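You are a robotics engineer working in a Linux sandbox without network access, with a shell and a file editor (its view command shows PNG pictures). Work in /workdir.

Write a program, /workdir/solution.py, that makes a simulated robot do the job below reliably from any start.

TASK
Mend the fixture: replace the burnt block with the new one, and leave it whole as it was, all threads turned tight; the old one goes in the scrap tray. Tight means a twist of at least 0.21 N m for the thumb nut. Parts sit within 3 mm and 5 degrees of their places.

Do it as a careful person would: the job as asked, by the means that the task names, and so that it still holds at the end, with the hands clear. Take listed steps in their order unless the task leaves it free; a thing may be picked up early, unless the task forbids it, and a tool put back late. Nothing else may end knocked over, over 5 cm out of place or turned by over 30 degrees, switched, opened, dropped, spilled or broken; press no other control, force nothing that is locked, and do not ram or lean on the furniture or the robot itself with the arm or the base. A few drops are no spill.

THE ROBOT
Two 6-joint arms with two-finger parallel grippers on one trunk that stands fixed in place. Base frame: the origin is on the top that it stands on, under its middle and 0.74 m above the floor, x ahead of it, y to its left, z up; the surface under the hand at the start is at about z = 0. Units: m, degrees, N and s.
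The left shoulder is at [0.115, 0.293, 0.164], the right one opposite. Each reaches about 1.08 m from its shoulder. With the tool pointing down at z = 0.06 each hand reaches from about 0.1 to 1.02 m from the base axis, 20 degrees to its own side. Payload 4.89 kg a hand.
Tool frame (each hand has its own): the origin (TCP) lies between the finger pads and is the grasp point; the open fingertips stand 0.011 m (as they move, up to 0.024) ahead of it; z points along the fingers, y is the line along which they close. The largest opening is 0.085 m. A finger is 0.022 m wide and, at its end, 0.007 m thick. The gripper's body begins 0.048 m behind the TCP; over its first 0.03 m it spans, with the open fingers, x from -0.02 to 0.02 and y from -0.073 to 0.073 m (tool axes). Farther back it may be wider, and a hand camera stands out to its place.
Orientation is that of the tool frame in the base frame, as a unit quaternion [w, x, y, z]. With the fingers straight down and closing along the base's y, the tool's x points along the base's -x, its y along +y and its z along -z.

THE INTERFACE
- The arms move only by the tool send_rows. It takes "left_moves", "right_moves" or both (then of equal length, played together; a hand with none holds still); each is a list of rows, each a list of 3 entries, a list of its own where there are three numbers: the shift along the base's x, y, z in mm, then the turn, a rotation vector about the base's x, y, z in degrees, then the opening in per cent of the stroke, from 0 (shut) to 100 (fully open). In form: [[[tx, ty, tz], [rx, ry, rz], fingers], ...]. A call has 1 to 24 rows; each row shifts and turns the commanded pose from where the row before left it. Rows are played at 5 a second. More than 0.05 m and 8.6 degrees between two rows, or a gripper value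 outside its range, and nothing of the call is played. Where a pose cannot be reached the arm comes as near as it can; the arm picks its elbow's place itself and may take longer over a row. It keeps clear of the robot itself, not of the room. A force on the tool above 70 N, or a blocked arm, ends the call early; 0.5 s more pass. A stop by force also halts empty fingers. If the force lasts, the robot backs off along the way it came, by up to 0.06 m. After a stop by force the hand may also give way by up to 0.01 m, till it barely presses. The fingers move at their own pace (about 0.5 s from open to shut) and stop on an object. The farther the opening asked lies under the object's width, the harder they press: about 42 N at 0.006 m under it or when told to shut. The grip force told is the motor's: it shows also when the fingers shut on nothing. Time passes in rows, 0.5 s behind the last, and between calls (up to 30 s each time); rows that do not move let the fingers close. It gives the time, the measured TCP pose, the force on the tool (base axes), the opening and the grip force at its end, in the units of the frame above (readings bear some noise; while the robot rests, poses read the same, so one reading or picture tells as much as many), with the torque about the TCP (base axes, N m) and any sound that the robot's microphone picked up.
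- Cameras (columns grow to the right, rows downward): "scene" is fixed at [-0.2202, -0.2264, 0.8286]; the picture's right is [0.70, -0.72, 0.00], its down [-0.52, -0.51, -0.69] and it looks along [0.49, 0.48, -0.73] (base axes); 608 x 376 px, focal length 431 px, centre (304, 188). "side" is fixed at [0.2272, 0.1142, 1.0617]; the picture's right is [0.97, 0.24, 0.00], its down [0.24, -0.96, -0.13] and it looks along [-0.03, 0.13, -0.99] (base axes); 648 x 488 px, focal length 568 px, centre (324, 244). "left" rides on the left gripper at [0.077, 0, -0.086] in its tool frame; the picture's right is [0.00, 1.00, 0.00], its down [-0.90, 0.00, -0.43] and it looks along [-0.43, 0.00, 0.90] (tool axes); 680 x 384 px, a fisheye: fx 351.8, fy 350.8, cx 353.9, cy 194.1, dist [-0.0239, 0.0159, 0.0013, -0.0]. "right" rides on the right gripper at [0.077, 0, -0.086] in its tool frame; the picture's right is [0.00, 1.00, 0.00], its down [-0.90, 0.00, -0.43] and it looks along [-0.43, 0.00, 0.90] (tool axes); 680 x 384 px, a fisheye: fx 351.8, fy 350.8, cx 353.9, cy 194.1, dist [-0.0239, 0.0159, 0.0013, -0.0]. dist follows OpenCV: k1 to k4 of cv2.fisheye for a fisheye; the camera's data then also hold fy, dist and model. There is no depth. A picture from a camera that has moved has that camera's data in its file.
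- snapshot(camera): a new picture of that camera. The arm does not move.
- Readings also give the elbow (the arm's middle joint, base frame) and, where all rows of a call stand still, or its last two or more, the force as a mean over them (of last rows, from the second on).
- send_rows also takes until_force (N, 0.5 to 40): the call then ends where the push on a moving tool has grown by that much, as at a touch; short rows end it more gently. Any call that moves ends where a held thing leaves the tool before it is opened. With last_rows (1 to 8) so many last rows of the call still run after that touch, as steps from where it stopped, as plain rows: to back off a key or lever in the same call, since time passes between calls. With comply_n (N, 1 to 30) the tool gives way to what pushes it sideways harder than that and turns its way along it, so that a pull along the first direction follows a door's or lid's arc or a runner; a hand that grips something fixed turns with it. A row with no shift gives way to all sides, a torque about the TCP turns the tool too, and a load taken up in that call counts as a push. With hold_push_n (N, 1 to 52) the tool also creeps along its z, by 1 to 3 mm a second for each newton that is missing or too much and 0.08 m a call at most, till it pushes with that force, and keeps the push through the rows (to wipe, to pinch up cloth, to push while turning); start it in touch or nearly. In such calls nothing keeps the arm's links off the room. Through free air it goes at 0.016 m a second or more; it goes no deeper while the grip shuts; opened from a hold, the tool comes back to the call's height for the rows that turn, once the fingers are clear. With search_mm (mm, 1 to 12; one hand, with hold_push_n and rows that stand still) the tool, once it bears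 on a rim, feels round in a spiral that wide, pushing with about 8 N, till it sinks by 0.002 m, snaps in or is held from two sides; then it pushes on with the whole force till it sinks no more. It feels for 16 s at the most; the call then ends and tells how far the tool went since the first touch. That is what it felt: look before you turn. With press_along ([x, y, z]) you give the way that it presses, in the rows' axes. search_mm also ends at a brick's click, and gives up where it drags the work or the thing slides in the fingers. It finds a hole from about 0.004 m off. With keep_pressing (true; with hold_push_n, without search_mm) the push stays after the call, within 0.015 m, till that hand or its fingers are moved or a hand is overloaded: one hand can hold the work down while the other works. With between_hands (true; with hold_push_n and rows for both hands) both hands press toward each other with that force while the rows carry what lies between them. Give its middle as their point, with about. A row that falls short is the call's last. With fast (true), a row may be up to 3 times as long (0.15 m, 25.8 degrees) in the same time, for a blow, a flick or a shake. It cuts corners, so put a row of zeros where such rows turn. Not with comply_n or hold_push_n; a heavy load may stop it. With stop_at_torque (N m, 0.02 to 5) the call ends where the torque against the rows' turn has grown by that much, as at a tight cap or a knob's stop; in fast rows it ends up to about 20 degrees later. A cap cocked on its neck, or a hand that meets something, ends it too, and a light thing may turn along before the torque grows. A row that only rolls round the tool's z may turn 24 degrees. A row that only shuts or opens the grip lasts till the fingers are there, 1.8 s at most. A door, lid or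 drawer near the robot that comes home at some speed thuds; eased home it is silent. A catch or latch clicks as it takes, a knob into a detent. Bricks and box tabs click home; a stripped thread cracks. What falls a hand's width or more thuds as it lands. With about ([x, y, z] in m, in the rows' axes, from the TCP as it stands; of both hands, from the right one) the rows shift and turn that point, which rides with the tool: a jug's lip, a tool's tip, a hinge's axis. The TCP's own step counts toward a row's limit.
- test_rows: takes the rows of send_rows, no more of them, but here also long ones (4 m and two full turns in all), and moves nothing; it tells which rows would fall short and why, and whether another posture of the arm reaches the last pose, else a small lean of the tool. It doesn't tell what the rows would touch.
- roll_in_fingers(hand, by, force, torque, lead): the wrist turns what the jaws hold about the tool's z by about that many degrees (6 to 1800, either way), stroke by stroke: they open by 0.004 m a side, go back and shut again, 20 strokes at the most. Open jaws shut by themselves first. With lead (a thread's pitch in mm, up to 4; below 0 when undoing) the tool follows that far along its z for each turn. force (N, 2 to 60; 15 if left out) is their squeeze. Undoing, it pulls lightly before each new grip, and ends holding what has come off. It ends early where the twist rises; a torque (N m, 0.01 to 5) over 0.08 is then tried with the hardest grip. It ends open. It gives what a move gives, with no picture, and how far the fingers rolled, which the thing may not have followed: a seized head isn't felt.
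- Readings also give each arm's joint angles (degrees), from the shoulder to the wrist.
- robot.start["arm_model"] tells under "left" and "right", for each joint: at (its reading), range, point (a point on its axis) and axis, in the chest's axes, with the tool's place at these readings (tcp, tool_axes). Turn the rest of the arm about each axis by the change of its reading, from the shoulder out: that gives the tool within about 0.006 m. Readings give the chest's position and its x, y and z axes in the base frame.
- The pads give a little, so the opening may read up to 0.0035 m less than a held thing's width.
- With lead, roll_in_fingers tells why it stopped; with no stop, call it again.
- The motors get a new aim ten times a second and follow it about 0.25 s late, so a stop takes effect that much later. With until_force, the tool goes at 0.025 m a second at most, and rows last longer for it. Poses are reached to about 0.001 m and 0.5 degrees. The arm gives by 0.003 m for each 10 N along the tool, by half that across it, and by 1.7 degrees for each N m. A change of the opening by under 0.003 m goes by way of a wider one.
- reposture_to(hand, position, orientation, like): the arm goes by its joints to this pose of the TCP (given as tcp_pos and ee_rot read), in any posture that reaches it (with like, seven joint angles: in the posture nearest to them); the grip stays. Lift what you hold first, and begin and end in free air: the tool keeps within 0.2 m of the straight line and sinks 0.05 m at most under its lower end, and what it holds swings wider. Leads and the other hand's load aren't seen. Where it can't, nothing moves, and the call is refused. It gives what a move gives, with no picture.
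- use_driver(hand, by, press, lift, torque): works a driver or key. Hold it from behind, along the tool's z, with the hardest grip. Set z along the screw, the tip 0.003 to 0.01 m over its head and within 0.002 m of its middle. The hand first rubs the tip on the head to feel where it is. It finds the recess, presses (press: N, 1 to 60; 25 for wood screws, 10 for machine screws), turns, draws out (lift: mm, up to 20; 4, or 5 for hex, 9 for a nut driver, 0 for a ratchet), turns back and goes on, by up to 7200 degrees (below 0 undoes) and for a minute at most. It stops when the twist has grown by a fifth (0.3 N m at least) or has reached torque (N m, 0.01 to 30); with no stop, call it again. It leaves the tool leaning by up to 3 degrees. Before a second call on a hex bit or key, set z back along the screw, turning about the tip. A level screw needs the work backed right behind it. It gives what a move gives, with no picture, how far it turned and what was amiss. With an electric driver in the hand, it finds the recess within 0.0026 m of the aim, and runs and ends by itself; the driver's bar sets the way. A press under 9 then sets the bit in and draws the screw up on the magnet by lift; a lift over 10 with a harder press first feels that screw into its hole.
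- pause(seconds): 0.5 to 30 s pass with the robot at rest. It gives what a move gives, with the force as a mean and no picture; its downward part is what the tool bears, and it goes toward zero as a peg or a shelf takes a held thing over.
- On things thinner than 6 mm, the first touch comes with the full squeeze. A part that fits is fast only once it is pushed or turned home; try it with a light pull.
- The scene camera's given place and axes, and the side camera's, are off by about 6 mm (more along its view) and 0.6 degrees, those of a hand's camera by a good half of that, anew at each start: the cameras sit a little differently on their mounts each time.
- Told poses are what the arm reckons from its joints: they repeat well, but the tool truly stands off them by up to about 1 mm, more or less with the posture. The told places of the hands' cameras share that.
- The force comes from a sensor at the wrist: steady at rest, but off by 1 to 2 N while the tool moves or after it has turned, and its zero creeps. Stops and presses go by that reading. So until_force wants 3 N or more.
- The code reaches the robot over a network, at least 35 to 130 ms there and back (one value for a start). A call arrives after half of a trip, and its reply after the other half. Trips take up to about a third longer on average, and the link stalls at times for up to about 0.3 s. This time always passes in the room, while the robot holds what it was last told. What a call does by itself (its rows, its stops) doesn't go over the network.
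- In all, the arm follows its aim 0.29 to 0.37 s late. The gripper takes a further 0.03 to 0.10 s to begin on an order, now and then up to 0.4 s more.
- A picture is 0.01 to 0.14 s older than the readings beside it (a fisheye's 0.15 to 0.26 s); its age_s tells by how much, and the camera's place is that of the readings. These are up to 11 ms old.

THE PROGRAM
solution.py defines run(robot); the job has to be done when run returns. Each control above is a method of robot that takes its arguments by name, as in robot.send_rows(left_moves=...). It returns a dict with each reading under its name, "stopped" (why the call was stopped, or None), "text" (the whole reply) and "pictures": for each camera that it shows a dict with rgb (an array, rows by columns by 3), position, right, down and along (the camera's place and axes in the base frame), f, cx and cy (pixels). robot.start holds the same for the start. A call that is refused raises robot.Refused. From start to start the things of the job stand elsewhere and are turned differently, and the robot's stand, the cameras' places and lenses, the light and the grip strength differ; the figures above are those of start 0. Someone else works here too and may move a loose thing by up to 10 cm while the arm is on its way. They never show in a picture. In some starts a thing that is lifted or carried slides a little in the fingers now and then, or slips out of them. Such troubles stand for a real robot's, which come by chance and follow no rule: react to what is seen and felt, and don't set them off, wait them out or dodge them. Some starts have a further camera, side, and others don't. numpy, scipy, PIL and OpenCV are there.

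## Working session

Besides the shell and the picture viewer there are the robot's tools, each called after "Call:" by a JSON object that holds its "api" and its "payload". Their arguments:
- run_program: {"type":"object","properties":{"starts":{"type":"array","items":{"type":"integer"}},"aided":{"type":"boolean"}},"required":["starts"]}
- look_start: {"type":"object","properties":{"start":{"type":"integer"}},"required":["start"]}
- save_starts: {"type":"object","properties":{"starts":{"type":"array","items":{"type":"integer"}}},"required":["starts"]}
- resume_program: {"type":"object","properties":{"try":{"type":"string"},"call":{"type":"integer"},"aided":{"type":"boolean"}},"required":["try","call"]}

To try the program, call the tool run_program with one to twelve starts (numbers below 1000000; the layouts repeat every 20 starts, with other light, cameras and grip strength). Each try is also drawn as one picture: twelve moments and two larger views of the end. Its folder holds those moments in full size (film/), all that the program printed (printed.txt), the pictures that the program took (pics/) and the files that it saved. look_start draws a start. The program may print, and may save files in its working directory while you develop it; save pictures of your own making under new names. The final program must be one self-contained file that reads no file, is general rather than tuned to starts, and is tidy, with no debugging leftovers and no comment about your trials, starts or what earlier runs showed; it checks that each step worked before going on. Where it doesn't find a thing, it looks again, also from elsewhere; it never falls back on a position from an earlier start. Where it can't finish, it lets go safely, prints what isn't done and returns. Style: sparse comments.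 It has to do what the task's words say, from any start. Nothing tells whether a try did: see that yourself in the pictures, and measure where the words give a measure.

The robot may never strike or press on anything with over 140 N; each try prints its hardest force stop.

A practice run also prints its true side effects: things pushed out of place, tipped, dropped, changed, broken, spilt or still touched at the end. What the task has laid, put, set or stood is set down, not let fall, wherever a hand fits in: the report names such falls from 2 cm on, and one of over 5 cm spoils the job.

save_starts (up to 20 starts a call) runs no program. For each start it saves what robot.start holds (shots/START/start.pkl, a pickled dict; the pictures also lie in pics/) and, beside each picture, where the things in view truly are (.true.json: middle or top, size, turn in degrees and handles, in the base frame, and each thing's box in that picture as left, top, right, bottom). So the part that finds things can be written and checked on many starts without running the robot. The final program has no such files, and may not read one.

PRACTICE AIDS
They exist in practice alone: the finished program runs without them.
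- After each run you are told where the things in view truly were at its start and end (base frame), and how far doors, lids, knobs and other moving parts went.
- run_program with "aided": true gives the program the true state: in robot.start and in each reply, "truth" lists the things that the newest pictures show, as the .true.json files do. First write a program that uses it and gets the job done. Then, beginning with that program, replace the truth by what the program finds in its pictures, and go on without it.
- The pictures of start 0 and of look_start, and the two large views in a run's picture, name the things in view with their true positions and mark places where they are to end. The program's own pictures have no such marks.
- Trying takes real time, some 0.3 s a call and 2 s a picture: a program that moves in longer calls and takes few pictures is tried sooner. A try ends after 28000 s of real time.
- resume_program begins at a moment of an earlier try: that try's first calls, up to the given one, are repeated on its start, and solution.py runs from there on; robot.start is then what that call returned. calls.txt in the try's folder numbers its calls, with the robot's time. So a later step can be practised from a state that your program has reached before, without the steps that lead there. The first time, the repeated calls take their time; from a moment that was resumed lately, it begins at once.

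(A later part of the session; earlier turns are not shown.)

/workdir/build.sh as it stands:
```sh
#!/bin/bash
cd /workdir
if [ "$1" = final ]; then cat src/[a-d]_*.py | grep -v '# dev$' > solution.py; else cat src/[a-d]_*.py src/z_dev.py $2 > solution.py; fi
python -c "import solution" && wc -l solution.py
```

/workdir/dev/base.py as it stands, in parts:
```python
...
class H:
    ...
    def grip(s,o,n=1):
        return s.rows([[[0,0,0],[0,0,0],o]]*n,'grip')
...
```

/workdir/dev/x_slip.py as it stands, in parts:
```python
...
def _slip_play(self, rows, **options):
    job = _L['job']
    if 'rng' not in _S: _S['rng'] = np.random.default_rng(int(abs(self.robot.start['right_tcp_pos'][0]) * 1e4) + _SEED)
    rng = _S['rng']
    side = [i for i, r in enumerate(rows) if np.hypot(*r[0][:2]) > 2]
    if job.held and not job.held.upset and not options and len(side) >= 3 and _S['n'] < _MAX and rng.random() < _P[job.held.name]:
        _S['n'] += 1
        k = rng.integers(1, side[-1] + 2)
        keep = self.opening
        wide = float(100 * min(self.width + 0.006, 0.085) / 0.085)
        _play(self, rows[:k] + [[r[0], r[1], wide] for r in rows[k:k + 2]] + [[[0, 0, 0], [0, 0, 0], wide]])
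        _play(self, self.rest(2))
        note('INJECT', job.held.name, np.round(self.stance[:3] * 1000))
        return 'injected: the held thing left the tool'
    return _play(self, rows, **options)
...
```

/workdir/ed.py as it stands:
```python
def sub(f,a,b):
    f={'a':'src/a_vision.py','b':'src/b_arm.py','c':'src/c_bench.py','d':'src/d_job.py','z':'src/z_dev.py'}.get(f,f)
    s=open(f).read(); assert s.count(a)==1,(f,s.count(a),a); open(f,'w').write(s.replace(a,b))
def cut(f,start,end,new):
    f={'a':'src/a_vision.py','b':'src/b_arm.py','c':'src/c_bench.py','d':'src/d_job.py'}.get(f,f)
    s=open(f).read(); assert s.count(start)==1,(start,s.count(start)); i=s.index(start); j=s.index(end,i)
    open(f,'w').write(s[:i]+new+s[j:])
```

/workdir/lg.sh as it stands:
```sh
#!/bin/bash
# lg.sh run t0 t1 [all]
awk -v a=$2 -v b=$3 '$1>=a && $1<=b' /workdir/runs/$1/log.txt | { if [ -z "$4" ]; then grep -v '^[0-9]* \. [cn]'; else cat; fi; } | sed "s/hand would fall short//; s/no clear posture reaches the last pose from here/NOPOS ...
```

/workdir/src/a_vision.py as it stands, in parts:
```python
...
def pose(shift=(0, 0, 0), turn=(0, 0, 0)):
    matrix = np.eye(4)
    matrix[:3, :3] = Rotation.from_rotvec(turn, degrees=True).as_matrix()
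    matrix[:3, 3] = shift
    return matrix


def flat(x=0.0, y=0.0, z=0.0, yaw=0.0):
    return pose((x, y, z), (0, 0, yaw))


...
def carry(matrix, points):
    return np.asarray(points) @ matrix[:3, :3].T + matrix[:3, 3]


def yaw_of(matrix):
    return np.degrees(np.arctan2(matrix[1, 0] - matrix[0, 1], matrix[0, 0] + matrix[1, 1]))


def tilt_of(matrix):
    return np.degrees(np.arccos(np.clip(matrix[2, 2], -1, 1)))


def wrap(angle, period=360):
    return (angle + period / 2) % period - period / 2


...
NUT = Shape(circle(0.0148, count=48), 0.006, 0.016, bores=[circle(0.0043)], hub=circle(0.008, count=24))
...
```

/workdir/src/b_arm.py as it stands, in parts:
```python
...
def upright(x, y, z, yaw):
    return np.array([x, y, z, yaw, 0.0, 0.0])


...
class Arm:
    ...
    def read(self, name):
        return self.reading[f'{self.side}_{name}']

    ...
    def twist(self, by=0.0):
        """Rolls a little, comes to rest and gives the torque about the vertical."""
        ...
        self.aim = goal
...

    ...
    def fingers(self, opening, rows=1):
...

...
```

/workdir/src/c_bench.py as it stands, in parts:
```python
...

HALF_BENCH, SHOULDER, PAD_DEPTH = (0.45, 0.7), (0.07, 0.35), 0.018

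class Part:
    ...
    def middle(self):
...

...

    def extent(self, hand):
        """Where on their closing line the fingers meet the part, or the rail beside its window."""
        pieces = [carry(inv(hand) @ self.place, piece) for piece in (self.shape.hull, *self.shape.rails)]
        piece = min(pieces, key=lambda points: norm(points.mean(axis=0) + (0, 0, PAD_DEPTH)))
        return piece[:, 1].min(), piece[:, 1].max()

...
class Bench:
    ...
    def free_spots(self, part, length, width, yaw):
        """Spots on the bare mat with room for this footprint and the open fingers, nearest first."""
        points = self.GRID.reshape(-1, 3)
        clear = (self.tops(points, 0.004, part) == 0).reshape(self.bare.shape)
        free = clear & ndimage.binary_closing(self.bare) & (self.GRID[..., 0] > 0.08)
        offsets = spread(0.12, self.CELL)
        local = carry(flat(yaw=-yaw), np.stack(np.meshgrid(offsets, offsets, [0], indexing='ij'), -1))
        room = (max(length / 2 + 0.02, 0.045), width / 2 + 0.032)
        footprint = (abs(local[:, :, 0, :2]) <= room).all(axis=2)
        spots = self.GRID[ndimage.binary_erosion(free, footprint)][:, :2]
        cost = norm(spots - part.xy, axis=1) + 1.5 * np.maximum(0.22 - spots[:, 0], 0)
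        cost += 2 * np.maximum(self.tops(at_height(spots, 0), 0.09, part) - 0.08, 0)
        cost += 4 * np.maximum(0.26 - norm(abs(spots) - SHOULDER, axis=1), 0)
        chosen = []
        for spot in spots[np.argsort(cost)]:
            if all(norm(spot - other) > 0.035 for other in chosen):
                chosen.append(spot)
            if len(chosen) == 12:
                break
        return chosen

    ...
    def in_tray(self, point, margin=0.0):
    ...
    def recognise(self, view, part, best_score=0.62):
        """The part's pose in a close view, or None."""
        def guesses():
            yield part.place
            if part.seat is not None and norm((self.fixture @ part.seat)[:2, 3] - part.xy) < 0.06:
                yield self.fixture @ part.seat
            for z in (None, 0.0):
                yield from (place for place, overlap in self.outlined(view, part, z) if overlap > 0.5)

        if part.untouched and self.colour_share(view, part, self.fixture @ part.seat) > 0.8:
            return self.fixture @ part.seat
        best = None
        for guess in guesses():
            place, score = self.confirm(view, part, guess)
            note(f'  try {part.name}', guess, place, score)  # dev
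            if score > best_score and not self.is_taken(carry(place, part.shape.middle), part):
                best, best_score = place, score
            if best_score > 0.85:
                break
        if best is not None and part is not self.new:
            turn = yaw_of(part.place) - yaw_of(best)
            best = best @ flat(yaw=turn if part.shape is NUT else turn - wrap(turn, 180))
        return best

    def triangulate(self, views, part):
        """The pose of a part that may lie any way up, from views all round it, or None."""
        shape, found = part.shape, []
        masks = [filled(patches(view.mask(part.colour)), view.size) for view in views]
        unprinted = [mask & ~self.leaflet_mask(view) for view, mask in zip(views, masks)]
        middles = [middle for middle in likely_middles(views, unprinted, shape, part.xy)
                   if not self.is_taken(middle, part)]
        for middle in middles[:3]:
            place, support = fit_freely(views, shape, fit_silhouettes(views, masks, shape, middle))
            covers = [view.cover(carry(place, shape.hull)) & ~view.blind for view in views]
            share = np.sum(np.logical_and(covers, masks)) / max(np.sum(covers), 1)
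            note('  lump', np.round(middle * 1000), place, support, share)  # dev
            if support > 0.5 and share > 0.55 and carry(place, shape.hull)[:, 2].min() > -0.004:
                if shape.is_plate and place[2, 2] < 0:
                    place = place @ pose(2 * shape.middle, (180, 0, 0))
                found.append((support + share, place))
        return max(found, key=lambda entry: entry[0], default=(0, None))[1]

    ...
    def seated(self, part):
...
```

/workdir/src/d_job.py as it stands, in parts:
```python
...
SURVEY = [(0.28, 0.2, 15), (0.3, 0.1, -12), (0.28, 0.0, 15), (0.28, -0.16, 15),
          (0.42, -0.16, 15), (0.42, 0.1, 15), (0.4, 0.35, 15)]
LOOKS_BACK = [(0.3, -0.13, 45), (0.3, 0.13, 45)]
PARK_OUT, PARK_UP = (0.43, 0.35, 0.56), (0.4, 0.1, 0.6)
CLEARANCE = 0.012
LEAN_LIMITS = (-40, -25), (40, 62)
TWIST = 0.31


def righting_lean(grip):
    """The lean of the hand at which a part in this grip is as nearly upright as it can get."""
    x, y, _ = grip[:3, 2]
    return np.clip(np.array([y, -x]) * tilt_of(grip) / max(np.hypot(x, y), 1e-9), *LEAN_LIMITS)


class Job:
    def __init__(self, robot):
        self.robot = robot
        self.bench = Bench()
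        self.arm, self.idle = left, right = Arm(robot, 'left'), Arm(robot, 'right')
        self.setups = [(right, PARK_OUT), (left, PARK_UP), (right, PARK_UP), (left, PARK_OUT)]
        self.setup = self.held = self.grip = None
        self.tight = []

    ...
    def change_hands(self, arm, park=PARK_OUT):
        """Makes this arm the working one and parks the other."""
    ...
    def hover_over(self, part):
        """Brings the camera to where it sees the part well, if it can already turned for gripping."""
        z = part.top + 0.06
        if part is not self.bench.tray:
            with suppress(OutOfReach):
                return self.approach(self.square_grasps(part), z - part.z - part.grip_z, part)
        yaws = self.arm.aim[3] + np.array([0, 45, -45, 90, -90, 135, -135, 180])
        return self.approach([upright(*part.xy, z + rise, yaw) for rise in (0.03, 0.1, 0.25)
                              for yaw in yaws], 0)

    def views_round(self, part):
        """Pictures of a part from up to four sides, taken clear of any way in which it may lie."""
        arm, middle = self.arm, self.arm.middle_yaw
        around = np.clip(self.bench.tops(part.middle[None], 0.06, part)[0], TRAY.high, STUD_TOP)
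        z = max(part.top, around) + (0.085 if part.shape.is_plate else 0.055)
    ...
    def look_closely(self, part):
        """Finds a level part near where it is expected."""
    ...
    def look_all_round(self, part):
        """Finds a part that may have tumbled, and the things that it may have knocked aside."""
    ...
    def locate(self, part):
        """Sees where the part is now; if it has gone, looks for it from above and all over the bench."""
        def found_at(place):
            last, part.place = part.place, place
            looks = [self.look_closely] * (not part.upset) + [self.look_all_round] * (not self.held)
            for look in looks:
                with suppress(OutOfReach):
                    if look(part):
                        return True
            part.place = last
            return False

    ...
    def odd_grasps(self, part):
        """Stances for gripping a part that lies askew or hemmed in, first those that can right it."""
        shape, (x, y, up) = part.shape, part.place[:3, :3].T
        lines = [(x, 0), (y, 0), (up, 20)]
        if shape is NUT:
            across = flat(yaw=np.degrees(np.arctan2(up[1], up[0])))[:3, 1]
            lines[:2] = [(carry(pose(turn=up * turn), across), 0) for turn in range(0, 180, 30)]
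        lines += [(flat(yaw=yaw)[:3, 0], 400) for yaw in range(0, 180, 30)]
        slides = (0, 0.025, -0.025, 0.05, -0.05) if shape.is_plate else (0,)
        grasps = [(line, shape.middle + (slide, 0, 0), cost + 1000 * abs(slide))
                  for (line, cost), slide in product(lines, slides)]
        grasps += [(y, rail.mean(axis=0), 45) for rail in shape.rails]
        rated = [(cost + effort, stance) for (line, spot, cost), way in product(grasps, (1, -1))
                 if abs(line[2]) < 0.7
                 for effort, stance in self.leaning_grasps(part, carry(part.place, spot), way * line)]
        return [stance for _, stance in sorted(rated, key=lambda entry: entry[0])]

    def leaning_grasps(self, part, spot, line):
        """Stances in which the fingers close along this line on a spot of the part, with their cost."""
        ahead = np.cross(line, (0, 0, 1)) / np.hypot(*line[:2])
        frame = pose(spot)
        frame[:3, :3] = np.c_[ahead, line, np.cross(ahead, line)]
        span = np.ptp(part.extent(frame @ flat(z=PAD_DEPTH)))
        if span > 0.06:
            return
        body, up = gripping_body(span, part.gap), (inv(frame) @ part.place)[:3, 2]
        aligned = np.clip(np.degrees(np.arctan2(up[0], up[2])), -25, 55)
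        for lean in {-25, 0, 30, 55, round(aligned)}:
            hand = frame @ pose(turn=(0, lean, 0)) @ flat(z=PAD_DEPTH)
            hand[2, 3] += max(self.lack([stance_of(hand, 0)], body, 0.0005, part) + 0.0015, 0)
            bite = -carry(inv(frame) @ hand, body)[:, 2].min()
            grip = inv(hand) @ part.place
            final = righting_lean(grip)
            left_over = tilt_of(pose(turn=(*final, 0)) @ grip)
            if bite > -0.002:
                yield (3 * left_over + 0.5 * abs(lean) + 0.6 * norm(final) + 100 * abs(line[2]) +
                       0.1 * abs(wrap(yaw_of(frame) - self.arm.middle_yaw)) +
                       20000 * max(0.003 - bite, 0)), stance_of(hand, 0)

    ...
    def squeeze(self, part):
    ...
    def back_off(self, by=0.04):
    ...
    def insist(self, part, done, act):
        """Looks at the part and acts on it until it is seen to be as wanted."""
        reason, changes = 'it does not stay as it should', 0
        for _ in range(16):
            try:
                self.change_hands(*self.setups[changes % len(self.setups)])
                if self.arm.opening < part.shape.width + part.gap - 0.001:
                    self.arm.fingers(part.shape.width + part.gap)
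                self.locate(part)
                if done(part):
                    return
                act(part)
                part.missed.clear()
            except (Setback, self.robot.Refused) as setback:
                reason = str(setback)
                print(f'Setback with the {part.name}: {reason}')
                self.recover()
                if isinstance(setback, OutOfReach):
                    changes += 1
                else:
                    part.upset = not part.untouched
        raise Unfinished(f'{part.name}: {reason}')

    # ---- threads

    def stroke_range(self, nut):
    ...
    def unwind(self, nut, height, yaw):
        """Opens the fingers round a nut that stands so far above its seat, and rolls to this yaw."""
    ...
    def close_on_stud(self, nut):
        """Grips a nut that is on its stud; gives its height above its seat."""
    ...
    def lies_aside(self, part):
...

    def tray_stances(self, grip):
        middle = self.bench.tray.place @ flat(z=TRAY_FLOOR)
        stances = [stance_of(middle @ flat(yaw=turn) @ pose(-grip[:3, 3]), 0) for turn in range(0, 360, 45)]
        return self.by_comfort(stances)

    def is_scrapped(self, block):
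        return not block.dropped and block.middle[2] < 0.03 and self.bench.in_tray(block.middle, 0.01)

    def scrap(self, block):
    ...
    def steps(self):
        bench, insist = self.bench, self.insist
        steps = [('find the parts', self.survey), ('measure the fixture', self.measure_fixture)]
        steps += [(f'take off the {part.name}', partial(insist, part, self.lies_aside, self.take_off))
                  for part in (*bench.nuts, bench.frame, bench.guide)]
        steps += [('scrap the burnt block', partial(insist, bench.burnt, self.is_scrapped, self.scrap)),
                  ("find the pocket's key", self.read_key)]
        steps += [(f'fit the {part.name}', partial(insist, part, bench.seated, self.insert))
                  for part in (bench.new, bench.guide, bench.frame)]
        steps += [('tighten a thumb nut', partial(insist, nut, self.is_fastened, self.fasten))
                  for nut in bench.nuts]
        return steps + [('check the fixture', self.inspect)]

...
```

View /workdir/v/m.png

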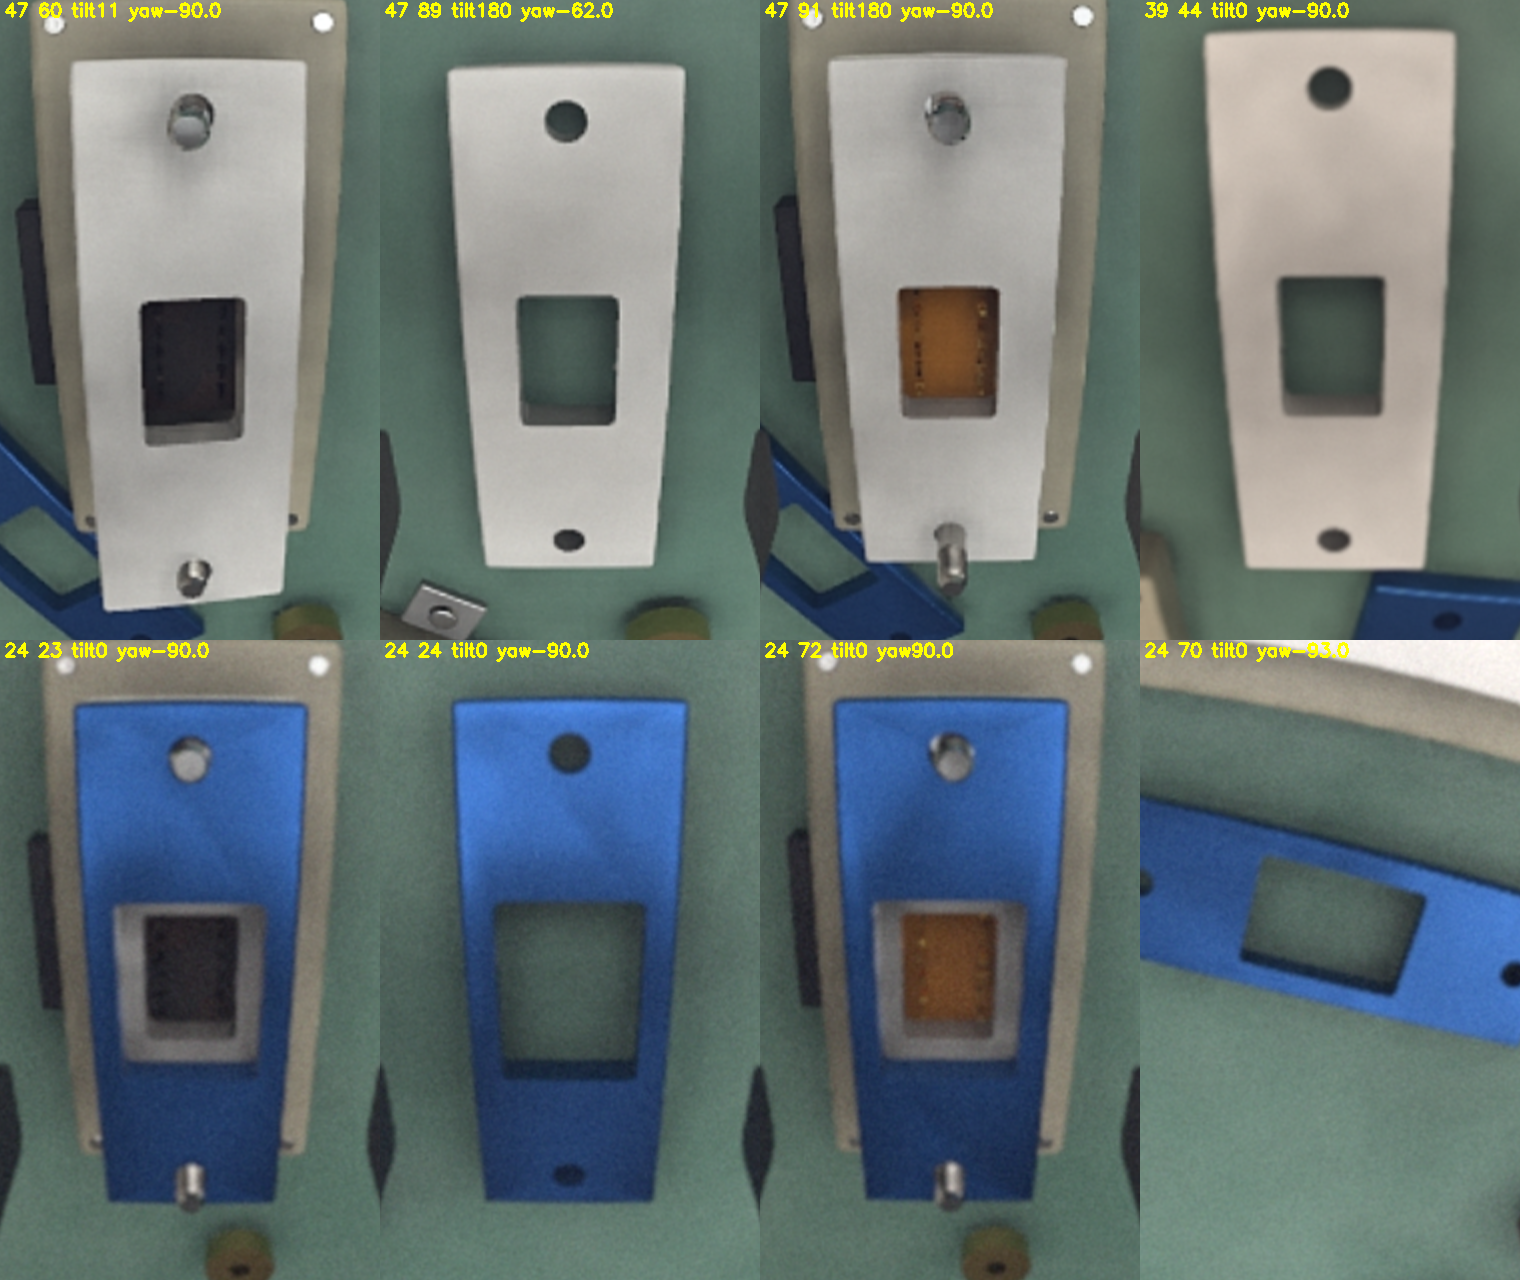

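```bash
cd /workdir && grep "INJECT\|TRUTH\|STEP\|change\| hold \|set_down\|lowered\|locate\|borne" runs/014_start24/log.txt | grep -v "\. c" | cut -c1-150 | tail -24;  grep "INJECT\|TRUTH\|STEP\|change\| hold \|set_down\|lowered\|locate\|borne" runs/014_start20/log.txt | grep -v "\. c" | cut -c1-150 | tail -16
```

```text
683 TRUTH nest frame True err [ 0. -0. 0.] tilt 0 0 [0.239, 0.099, 0.005]
704 hold nest frame [-1.0 0.0 -23.1 y-0.0 t0.5] [-93. 0. 0.] 49.90
720 lowered nest frame False 0.00 [ 0.7 0.2 0. 0.2 -0.1 -0.2] [0.1, 0.4, 0.2]
723 locate nest frame [340.1 99.3 50.5 y90.1 t0.8]
723 STEP tighten a thumb nut
726 locate thumb nut [319.8 254.2 0.0 y51.8 t0.0]
768 TRUTH thumb nut True err [-1. -1. 0.] tilt 0 0 [0.381, 0.271, 0.008]
783 hold thumb nut [0.3 -0.0 -25.7 y-0.0 t0.1] [43. 0. 0.] 27.50
791 lowered thumb nut False 3.50 [-0.2 0.1 3.5 0.1 0. 0.1] [-0.4, 0.5, -0.8]
798 lowered thumb nut True -0.00 [-0.7 -0.2 0. 0.1 0. 0.1] [0.3, 0.1, 0.8]
802 locate thumb nut [339.5 157.4 67.4 y44.9 t0.2]
807 hold thumb nut [-0.7 -0.0 -27.3 y-0.0 t0.1] [45. 0. 0.] 27.50
903 borne 0.32
908 locate thumb nut [339.9 157.9 58.6 y21.6 t0.2]
908 STEP tighten a thumb nut
910 locate thumb nut [394.5 -31.2 0.0 y44.3 t0.0]
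918 hold thumb nut [0.0 0.0 -26.7 y-0.0 t0.2] [-1. 0. 0.] 28.00
926 lowered thumb nut False 3.20 [-0.2 0.1 3.2 -0.3 0.1 0.1] [0.4, 0.7, -1.0]
933 lowered thumb nut True -0.60 [ 0.1 0.6 -0.6 -0.3 -0.2 -0. ] [-0.1, 0.2, 0.7]
938 locate thumb nut [339.7 41.6 67.2 y-0.1 t0.1]
943 hold thumb nut [-0.4 -0.0 -27.2 y0.0 t0.1] [45. 0. 0.] 27.50
1039 borne 0.43
1043 locate thumb nut [339.6 41.1 60.4 y17.2 t0.1]
1043 STEP check the fixture
1040 lowered thumb nut False 6.60 [ 0. 0.4 6.6 -0.2 -0.1 0. ] [-0.1, -0.3, 0.6]
1048 lowered thumb nut True 1.80 [-1.4 -0.3 1.8 -0.1 -0.2 0.7] [0.3, 0.2, 0.3]
1052 locate thumb nut [239.5 157.3 67.2 y45.0 t0.3]
1057 hold thumb nut [-0.1 -0.1 -27.1 y0.0 t0.3] [45. 0. 0.] 27.70
1150 borne 0.37
1154 locate thumb nut [239.4 157.3 60.3 y65.3 t0.3]
1154 STEP tighten a thumb nut
1157 locate thumb nut [286.1 -53.0 0.0 y53.1 t0.0]
1199 TRUTH thumb nut True err [-1. -0. 0.] tilt 0 0 [0.311, -0.11, 0.008]
1214 hold thumb nut [-0.0 0.0 -26.1 y0.0 t0.2] [17. 0. 0.] 27.70
1224 lowered thumb nut False 0.60 [-0.3 0.7 0.6 0. 0.2 0.3] [0.2, 0.1, -0.3]
1229 locate thumb nut [239.9 41.8 66.6 y-0.0 t0.1]
1235 hold thumb nut [-0.4 0.0 -27.2 y0.0 t0.2] [45. 0. 0.] 27.70
1336 borne 0.40
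1342 locate thumb nut [239.3 41.0 60.5 y-25.0 t0.1]
1342 STEP check the fixture
```

```bash
cd /workdir && grep "INJECT\|TRUTH\|STEP\|change\| hold \|set_down\|lowered" runs/014_start39/log.txt | grep -v "\. c" | cut -c1-130 | sed -n '12,60p' | grep -A14 "fit the nest"; t=$(grep "fit the nest" runs/014_start39/log.txt | cut -d' ' -f1); ./lg.sh 014_start39 $t $((t+25)) all 220 | head -20;  grep "INJECT\|TRUTH\|STEP\|change\| hold \|set_down\|lowered" runs/014_start20/log.txt | grep -v "\. c" | cut -c1-130 | sed -n '5,22p'
```

```text
458 STEP fit the nest frame
466 hold nest frame [-0.4 0.0 -22.5 y0.0 t0.2] [79. 0. 0.] 50.00
476 INJECT nest frame [224. 40. 59.]
480 change left (0.4, 0.1, 0.6)
506 hold nest frame [1.2 -0.0 -22.5 y-180.0 t0.1] [-102. 0. 0.] 50.00
512 INJECT nest frame [315. 174. 106.]
543 TRUTH nest frame True err [-0. 0. 0.] tilt 0 180 [0.269, 0.142, 0.005]
557 hold nest frame [-0.7 21.3 -25.6 y180.0 t0.1] [-84. 0. 0.] 7.60
565 set_down nest frame True -0.40 [-84. -0. -0.]
600 hold nest frame [-0.7 -0.0 -23.4 y-0.0 t0.1] [-84. 0. 0.] 50.00
623 TRUTH nest frame True err [0. 0. 0.] tilt 0 180 [0.202, 0.106, 0.005]
640 hold nest frame [-0.6 -0.0 -23.6 y0.0 t0.3] [-73. 0. 0.] 50.00
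647 INJECT nest frame [279. 156. 108.]
664 TRUTH nest frame True err [-0. -0. -0.] tilt 22 158 [0.257, 0.147, 0.031]
684 hold nest frame [0.1 -0.0 -22.1 y-0.2 t0.1] [ 1. 0. -22.] 50.00
458 . c297 r  [340.1 200.5 109.9] j 54.30 -35.90 F [0.1, 0.1, -0.7] Tz -0.03 w 68.00 g 0.00 
458 . view 46
458 try guide plate [340.2 199.9 40.0 y90.1 t0.0] [341.0 199.5 40.4 y90.3 t0.5] 1.00
458 locate guide plate [341.0 199.5 40.4 y90.3 t0.5]
458 STEP fit the nest frame
460 . c300 r  [228.1 201.8 70.2] j 62.90 -16.20 F [0.0, 0.0, -0.4] Tz -0.02 w 68.00 g 0.10 
460 . view 47
460 try nest frame [228.1 201.1 -0.0 y79.0 t0.0] [228.5 201.2 -0.0 y79.2 t0.0] 1.00
460 locate nest frame [228.5 201.2 -0.0 y79.2 t0.0]
462 . c303 r  [228.5 201.7 47.9] j 62.90 -16.30 F [-0.3, 0.1, -0.1] Tz -0.01 w 68.00 g 0.00 
465 . c304 r {'uf': 6} [229. 201.3 22.5] j 62.80 -16.30 F [-0.1, -0.3, -0.2] Tz 0.01 w 68.00 g 0.10 
466 . c305 r  [229. 201.4 22.5] j 62.80 -16.30 F [-0.1, -0.7, 0.5] Tz 0.00 w 50.00 g 43.90 
466 hold nest frame [-0.4 0.0 -22.5 y0.0 t0.2] [79. 0. 0.] 50.00
468 . c306 r {'uf': 20} [228.9 201.1 34.6] j 62.80 -16.30 F [0.1, -0.1, -2.0] Tz 0.01 w 50.00 g 43.80 
472 . c307 r {'uf': 12} [228.4 201.5 73.8] j 62.90 -16.30 F [0.5, 0.6, -1.2] Tz -0.03 w 50.00 g 44.10 
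472 . view 48
472 slide nest frame [-0.4 0.0 -22.5 y0.0 t0.2] 0.44 0.82
472 . view 49
475 . c311 r  [224.5 40.1 58.8] j 54.20 -24.90 F [0.5, 0.5, 0.6] Tz -0.03 w 56.50 g 0.00 
476 . c312 r  [224.4 40.1 58.8] j 54.30 -24.90 F [0.3, 0.6, 0.9] Tz -0.03 w 32.40 g 0.10 
77 STEP take off the thumb nut
100 hold thumb nut [-0.3 -0.1 -26.7 y-0.0 t0.4] [67. 0. 0.] 27.70
185 INJECT thumb nut [262. 179. 112.]
220 TRUTH thumb nut True err [-2. -0. -0.] tilt 86 90 [0.18, 0.297, 0.014]
220 change left (0.4, 0.1, 0.6)
260 TRUTH thumb nut True err [-0. 0. -1.] tilt 92 90 [0.18, 0.297, 0.014]
280 hold thumb nut [10.1 -0.0 -12.1 y-76.9 t121.7] [-50. 0. 30.] 27.70
293 set_down thumb nut True -0.50 [70. 0. 62.]
312 TRUTH thumb nut True err [ 1. -0. -0.] tilt 0 0 [0.315, 0.265, 0.008]
312 STEP take off the thumb nut
312 change right (0.43, 0.35, 0.56)
347 hold thumb nut [0.2 0.0 -26.2 y-0.0 t0.3] [67. 0. 0.] 27.70
434 set_down thumb nut True -0.30 [53. 0. 0.]
438 STEP take off the nest frame
448 hold nest frame [-0.4 -0.0 -22.6 y-0.0 t0.3] [90. 0. 0.] 50.20
458 set_down nest frame True 0.20 [90. 0. 0.]
462 STEP take off the guide plate
471 hold guide plate [-0.7 -0.0 -23.1 y0.0 t0.3] [90. 0. 0.] 50.20
```

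```bash
cd /workdir && cat > t15.py <<'E'
import re,glob,sys
for f in sorted(glob.glob('runs/*/log.txt')):
    if f[5:8] not in sys.argv[1:]: continue
    L=open(f).read().split('\n'); held=None; prev=None
    for i,l in enumerate(L):
        m=re.match(r'(\d+) hold ([a-z ]+) \[.*\] ([\d.]+)$',l)
        if m: held=(m[2],float(m[3]),int(m[1]),re.findall(r't([\d.]+)\]',l)[0]); continue
        m=re.match(r'(\d+) \. c\d+ (.) (\{.*\})? ?\[([^\]]*)\].* w ([\d.]+) g ([\d.]+)(.*)',l)
        if not m: continue
        pos=[round(float(x)) for x in m[4].split()]; w=float(m[5])
        if held and w>held[1]+3 and held[0]!='thumb nut': held=None
        if held and w<held[1]-6:
            if not any('INJECT' in x for x in L[i:i+3]):
                tr=next((x for x in L[i:i+120] if 'TRUTH' in x or 'locate' in x),'')
                print(f[5:-8],held[0],'t',m[1],'since',int(m[1])-held[2],prev,'->',pos,m[7].strip()[:18],'|',tr[tr.find('tilt') if 'tilt' in tr else -34:])
            held=None
        prev=pos
E
python t15.py 008 009 010 013 014; echo; for r in runs/013* runs/014*; do grep "TRUTH \(nest\|guide\)\|INJECT \(nest\|guide\)" $r/log.txt | awk -v r=$r '/INJECT/{f=1;next} f{printf "%s:%s ",$3,$(NF-3); f=0} END{print ""}'; done
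```

```text
013_start27 nest frame t 540 since 2 [290, 0, 72] -> [291, 0, 101] stopped in row 9 ( | tilt 0 0 [0.29, 0.0, 0.055]
013_start27 guide plate t 605 since 8 [290, 0, 101] -> [220, 234, 53]  | tilt 0 0 [0.221, 0.234, 0.005]
013_start27 guide plate t 946 since 4 [222, 234, 35] -> [224, 228, 108] stopped in row 7 ( | tilt 0 0 [0.224, 0.233, 0.005]
013_start35 thumb nut t 931 since 2 [296, 152, 40] -> [296, 153, 49] stopped in row 4 ( | tilt 90 90 [0.326, 0.176, 0.014]
013_start35 thumb nut t 1034 since 3 [320, 164, 50] -> [320, 164, 50] stopped in row 1 ( | tilt 90 90 [0.349, 0.195, 0.014]
013_start35 thumb nut t 1095 since 5 [346, 183, 51] -> [352, 189, 82] stopped in row 9 ( | tilt 0 0 [0.226, 0.208, 0.008]
014_start20 nest frame t 889 since 4 [261, -160, 34] -> [261, -156, 107] stopped in row 7 ( | tilt 0 0 [0.262, -0.159, 0.005]
014_start20 thumb nut t 1163 since 106 [286, -53, 26] -> [286, -53, 26]  | tilt 0 0 [0.311, -0.11, 0.008]
014_start31 thumb nut t 170 since 74 [341, 108, 95] -> [340, 108, 108]  | tilt 0 0 [0.34, 0.108, 0.075]
014_start31 nest frame t 800 since 3 [327, 57, 72] -> [327, 57, 95] stopped in row 9 ( | tilt 0 0 [0.342, 0.069, 0.055]
014_start39 nest frame t 605 since 5 [193, 100, 36] -> [232, 126, 108] stopped in row 13  | tilt 0 180 [0.202, 0.106, 0.005]
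014_start39 nest frame t 767 since 4 [221, 56, 35] -> [237, 75, 107] stopped in row 9 ( | tilt 0 180 [0.22, 0.055, 0.005]
014_start47 nest frame t 383 since 4 [301, 121, 50] -> [301, 121, 87] stopped in row 6 ( | tilt 32 31 [0.324, 0.087, 0.017]
014_start47 nest frame t 419 since 4 [305, 115, 52] -> [305, 116, 101] stopped in row 5 ( | tilt 33 32 [0.32, 0.098, 0.018]
014_start47 nest frame t 567 since 3 [364, 83, 50] -> [364, 84, 95] stopped in row 5 ( | tilt 0 0 [0.345, 0.111, 0.005]


guide:32 

guide:0 nest:0 
guide:0 guide:0 guide:0 nest:0 nest:0 
guide:90 guide:180 guide:180 nest:0 nest:0 nest:0 
nest:0 guide:24 nest:0 nest:0 nest:0 
nest:180 guide:0 nest:180 nest:158 nest:180 nest:180 
nest:31 guide:0 guide:169 nest:0 
```

```bash
cd /workdir && python - <<'E'
from ed import *
sub('d',"PARK_OUT, PARK_UP = (0.43, 0.35, 0.56)","PARK_OUT, PARK_UP = (0.44, 0.31, 0.58)")
sub('d',"(0.42, -0.16, 15)","(0.42, -0.12, 15)")
sub('d',"LOOKS_BACK = [(0.3, -0.13, 45), (0.3, 0.13, 45)]","LOOKS_BACK = [(0.3, -0.12, 45), (0.3, 0.12, 45)]")
sub('c',"(0.07, 0.35), 0.018","(0.08, 0.31), 0.018")
sub('c',"cost += 4 * np.maximum(0.26 - norm","cost += 6 * np.maximum(0.25 - norm")
cut('d',"def righting_lean(grip):","class Job:",'''def righting_lean(grip):
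    """The lean of the hand at which a part in this grip is best set down so as to end upright."""
    x, y, z = grip[:3, 2]
    if abs(y) > 0.7:
        return np.array([40 * np.sign(y), 0])
    return np.array([0, np.clip(-np.degrees(np.arctan2(x, z)), -25, 62)])


''')
sub('d',"LEAN_LIMITS = (-40, -25), (40, 62)\n","")
sub('d',"""        lines = [(x, 0), (y, 0), (up, 20)]
        if shape is NUT:
            across = flat(yaw=np.degrees(np.arctan2(up[1], up[0])))[:3, 1]
            lines[:2] = [(carry(pose(turn=up * turn), across), 0) for turn in range(0, 180, 30)]
        lines += [(flat(yaw=yaw)[:3, 0], 400) for yaw in range(0, 180, 30)]
""","""        lines = [(x, 0), (y, 0), (level_across(x), 30), (level_across(y), 30)]
        if shape is NUT:
            lines = [(carry(pose(turn=up * turn), level_across(up)), 0) for turn in range(0, 180, 30)]
        lines += [(up, 20)] + [(flat(yaw=yaw)[:3, 0], 400) for yaw in range(0, 180, 30)]
""")
sub('a',"def wrap(angle",'''def level_across(axis):
    """The level direction at right angles to this one."""
    return flat(yaw=np.degrees(np.arctan2(axis[1], axis[0])))[:3, 1]


def wrap(angle''')
sub('d',"left_over = tilt_of(pose(turn=(*final, 0)) @ grip)","left_over = max(tilt_of(pose(turn=(*final, 0)) @ grip) - 35 * part.shape.is_plate, 0)")
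# orientation continuity
sub('c',"""        if best is not None and part is not self.new:
            turn = yaw_of(part.place) - yaw_of(best)
            best = best @ flat(yaw=turn if part.shape is NUT else turn - wrap(turn, 180))
        return best
""","""        return best if best is None or part is self.new else part.least_turned(best)
""")
sub('c',"""    def extent(self, hand):""",'''    def least_turned(self, place):
        """Of the poses that look like this one, the nearest to how the part lay before."""
        if place[2, 2] < 0:
            place = place @ pose(2 * self.shape.middle, (180, 0, 0))
        turn = yaw_of(self.place) - yaw_of(place)
        return place @ flat(yaw=turn if self.shape is NUT else turn - wrap(turn, 180))

    def extent(self, hand):''')
sub('c',"""                if shape.is_plate and place[2, 2] < 0:
                    place = place @ pose(2 * shape.middle, (180, 0, 0))
                found.append((support + share, place))""","""                found.append((support + share, part.least_turned(place) if shape.is_plate else place))""")
sub('d',"""            last, part.place = part.place, place
""","""            last, part.place = part.place, part.least_turned(place) if part.shape.is_plate else place
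""")
sub('d',"""        return not block.dropped and block.middle[2] < 0.03 and self.bench.in_tray(block.middle, 0.01)
""","""        if block.dropped or block.middle[2] > 0.03 or not self.bench.in_tray(block.middle):
            return False
        self.locate(self.bench.tray)
        return self.bench.in_tray(block.middle, 0.01)
""")
sub('d',"""    def tray_stances(self, grip):""",'''    def clear_away(self, part):
        """Takes a part off the fixture; a nut that has fallen out of reach is left for later."""
        try:
            self.insist(part, self.lies_aside, self.take_off)
        except Unfinished:
            if not (part.shape is NUT and part.dropped):
                raise

    def tray_stances(self, grip):''')
sub('d',"""        steps += [(f'take off the {part.name}', partial(insist, part, self.lies_aside, self.take_off))
                  for part in (*bench.nuts, bench.frame, bench.guide)]""","""        steps += [(f'lay the {part.name} aside', partial(self.clear_away, part))
                  for part in (*bench.nuts, bench.frame, *bench.nuts, bench.guide)]""")
sub('d',"""                else:
                    part.upset = not part.untouched
""","""                else:
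                    part.upset = not part.untouched
                if changes == 2 * len(self.setups):
                    break
""")
E
grep -n "def insist" -A26 src/d_job.py
```

```text
545:    def insist(self, part, done, act):
546-        """Looks at the part and acts on it until it is seen to be as wanted."""
547-        reason, changes = 'it does not stay as it should', 0
548-        for _ in range(16):
549-            try:
550-                self.change_hands(*self.setups[changes % len(self.setups)])
551-                if self.arm.opening < part.shape.width + part.gap - 0.001:
552-                    self.arm.fingers(part.shape.width + part.gap)
553-                self.locate(part)
554-                if done(part):
555-                    return
556-                act(part)
557-                part.missed.clear()
558-            except (Setback, self.robot.Refused) as setback:
559-                reason = str(setback)
560-                print(f'Setback with the {part.name}: {reason}')
561-                self.recover()
562-                if isinstance(setback, OutOfReach):
563-                    changes += 1
564-                else:
565-                    part.upset = not part.untouched
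566-                if changes == 2 * len(self.setups):
567-                    break
568-        raise Unfinished(f'{part.name}: {reason}')
569-
570-    # ---- threads
571-
```

```bash
cd /workdir && python - <<'E'
from ed import *
cut('d',"            looks = [self.look_closely] * (not part.upset)","            part.place = last\n",'''            with suppress(OutOfReach):
                if not part.upset and self.look_closely(part):
                    return True
            with suppress(OutOfReach):
                if not self.held and self.look_all_round(part):
                    return True
                if part.upset and self.look_closely(part) and self.bench.seated(part):
                    part.upset = False
                    return True
''')
sub('d',"""        try:
            self.insist(part, self.lies_aside, self.take_off)
""","""        try:
            if part.upset or not self.lies_aside(part):
                self.insist(part, self.lies_aside, self.take_off)
""")
E
cat > dev/x_check.py <<'E'

def _breakaway(job, nut):
    arm = job.arm
    job.locate(nut)
    job.close_on_stud(nut)
    job.unwind(nut, 0, arm.aim[3])
    zero = arm.twist()
    job.squeeze(nut)
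    out = [round(zero - arm.twist(1.5), 2) for _ in range(14)]
    arm.fingers(0.043)
    print('breakaway', out)
    job.back_off()
_inspect = Job.inspect
def _check(self):
    _inspect(self)
    self.robot.pause(seconds=30)
    for nut in self.bench.nuts: _breakaway(self, nut)
Job.inspect = _check
_mf = Job.measure_fixture
def _check0(self):
    _mf(self)
    self.change_hands(*self.setups[0])
    _breakaway(self, self.bench.nuts[0])
Job.measure_fixture = _check0
E
sed -i "s/^_SEED.*/_SEED, _MAX, _P = 2, 9, {'thumb nut': 0.5, 'nest frame': 0.35, 'guide plate': 0.35, 'burnt block': 0.5, 'new block': 0.5}/" dev/x_slip.py; sed -i 's/k = rng.integers(1, side\[-1\] + 2)/k = rng.integers(1, side[-1] + 2) if rng.random() < 0.4 else (rng.integers(1, side[0] + 2) if job.held.z > 0.015 else side[-1] + rng.integers(0, 2))/' dev/x_slip.py; ./build.sh dev "dev/x_slip.py dev/x_check.py"
```

```text
1939 solution.py
```

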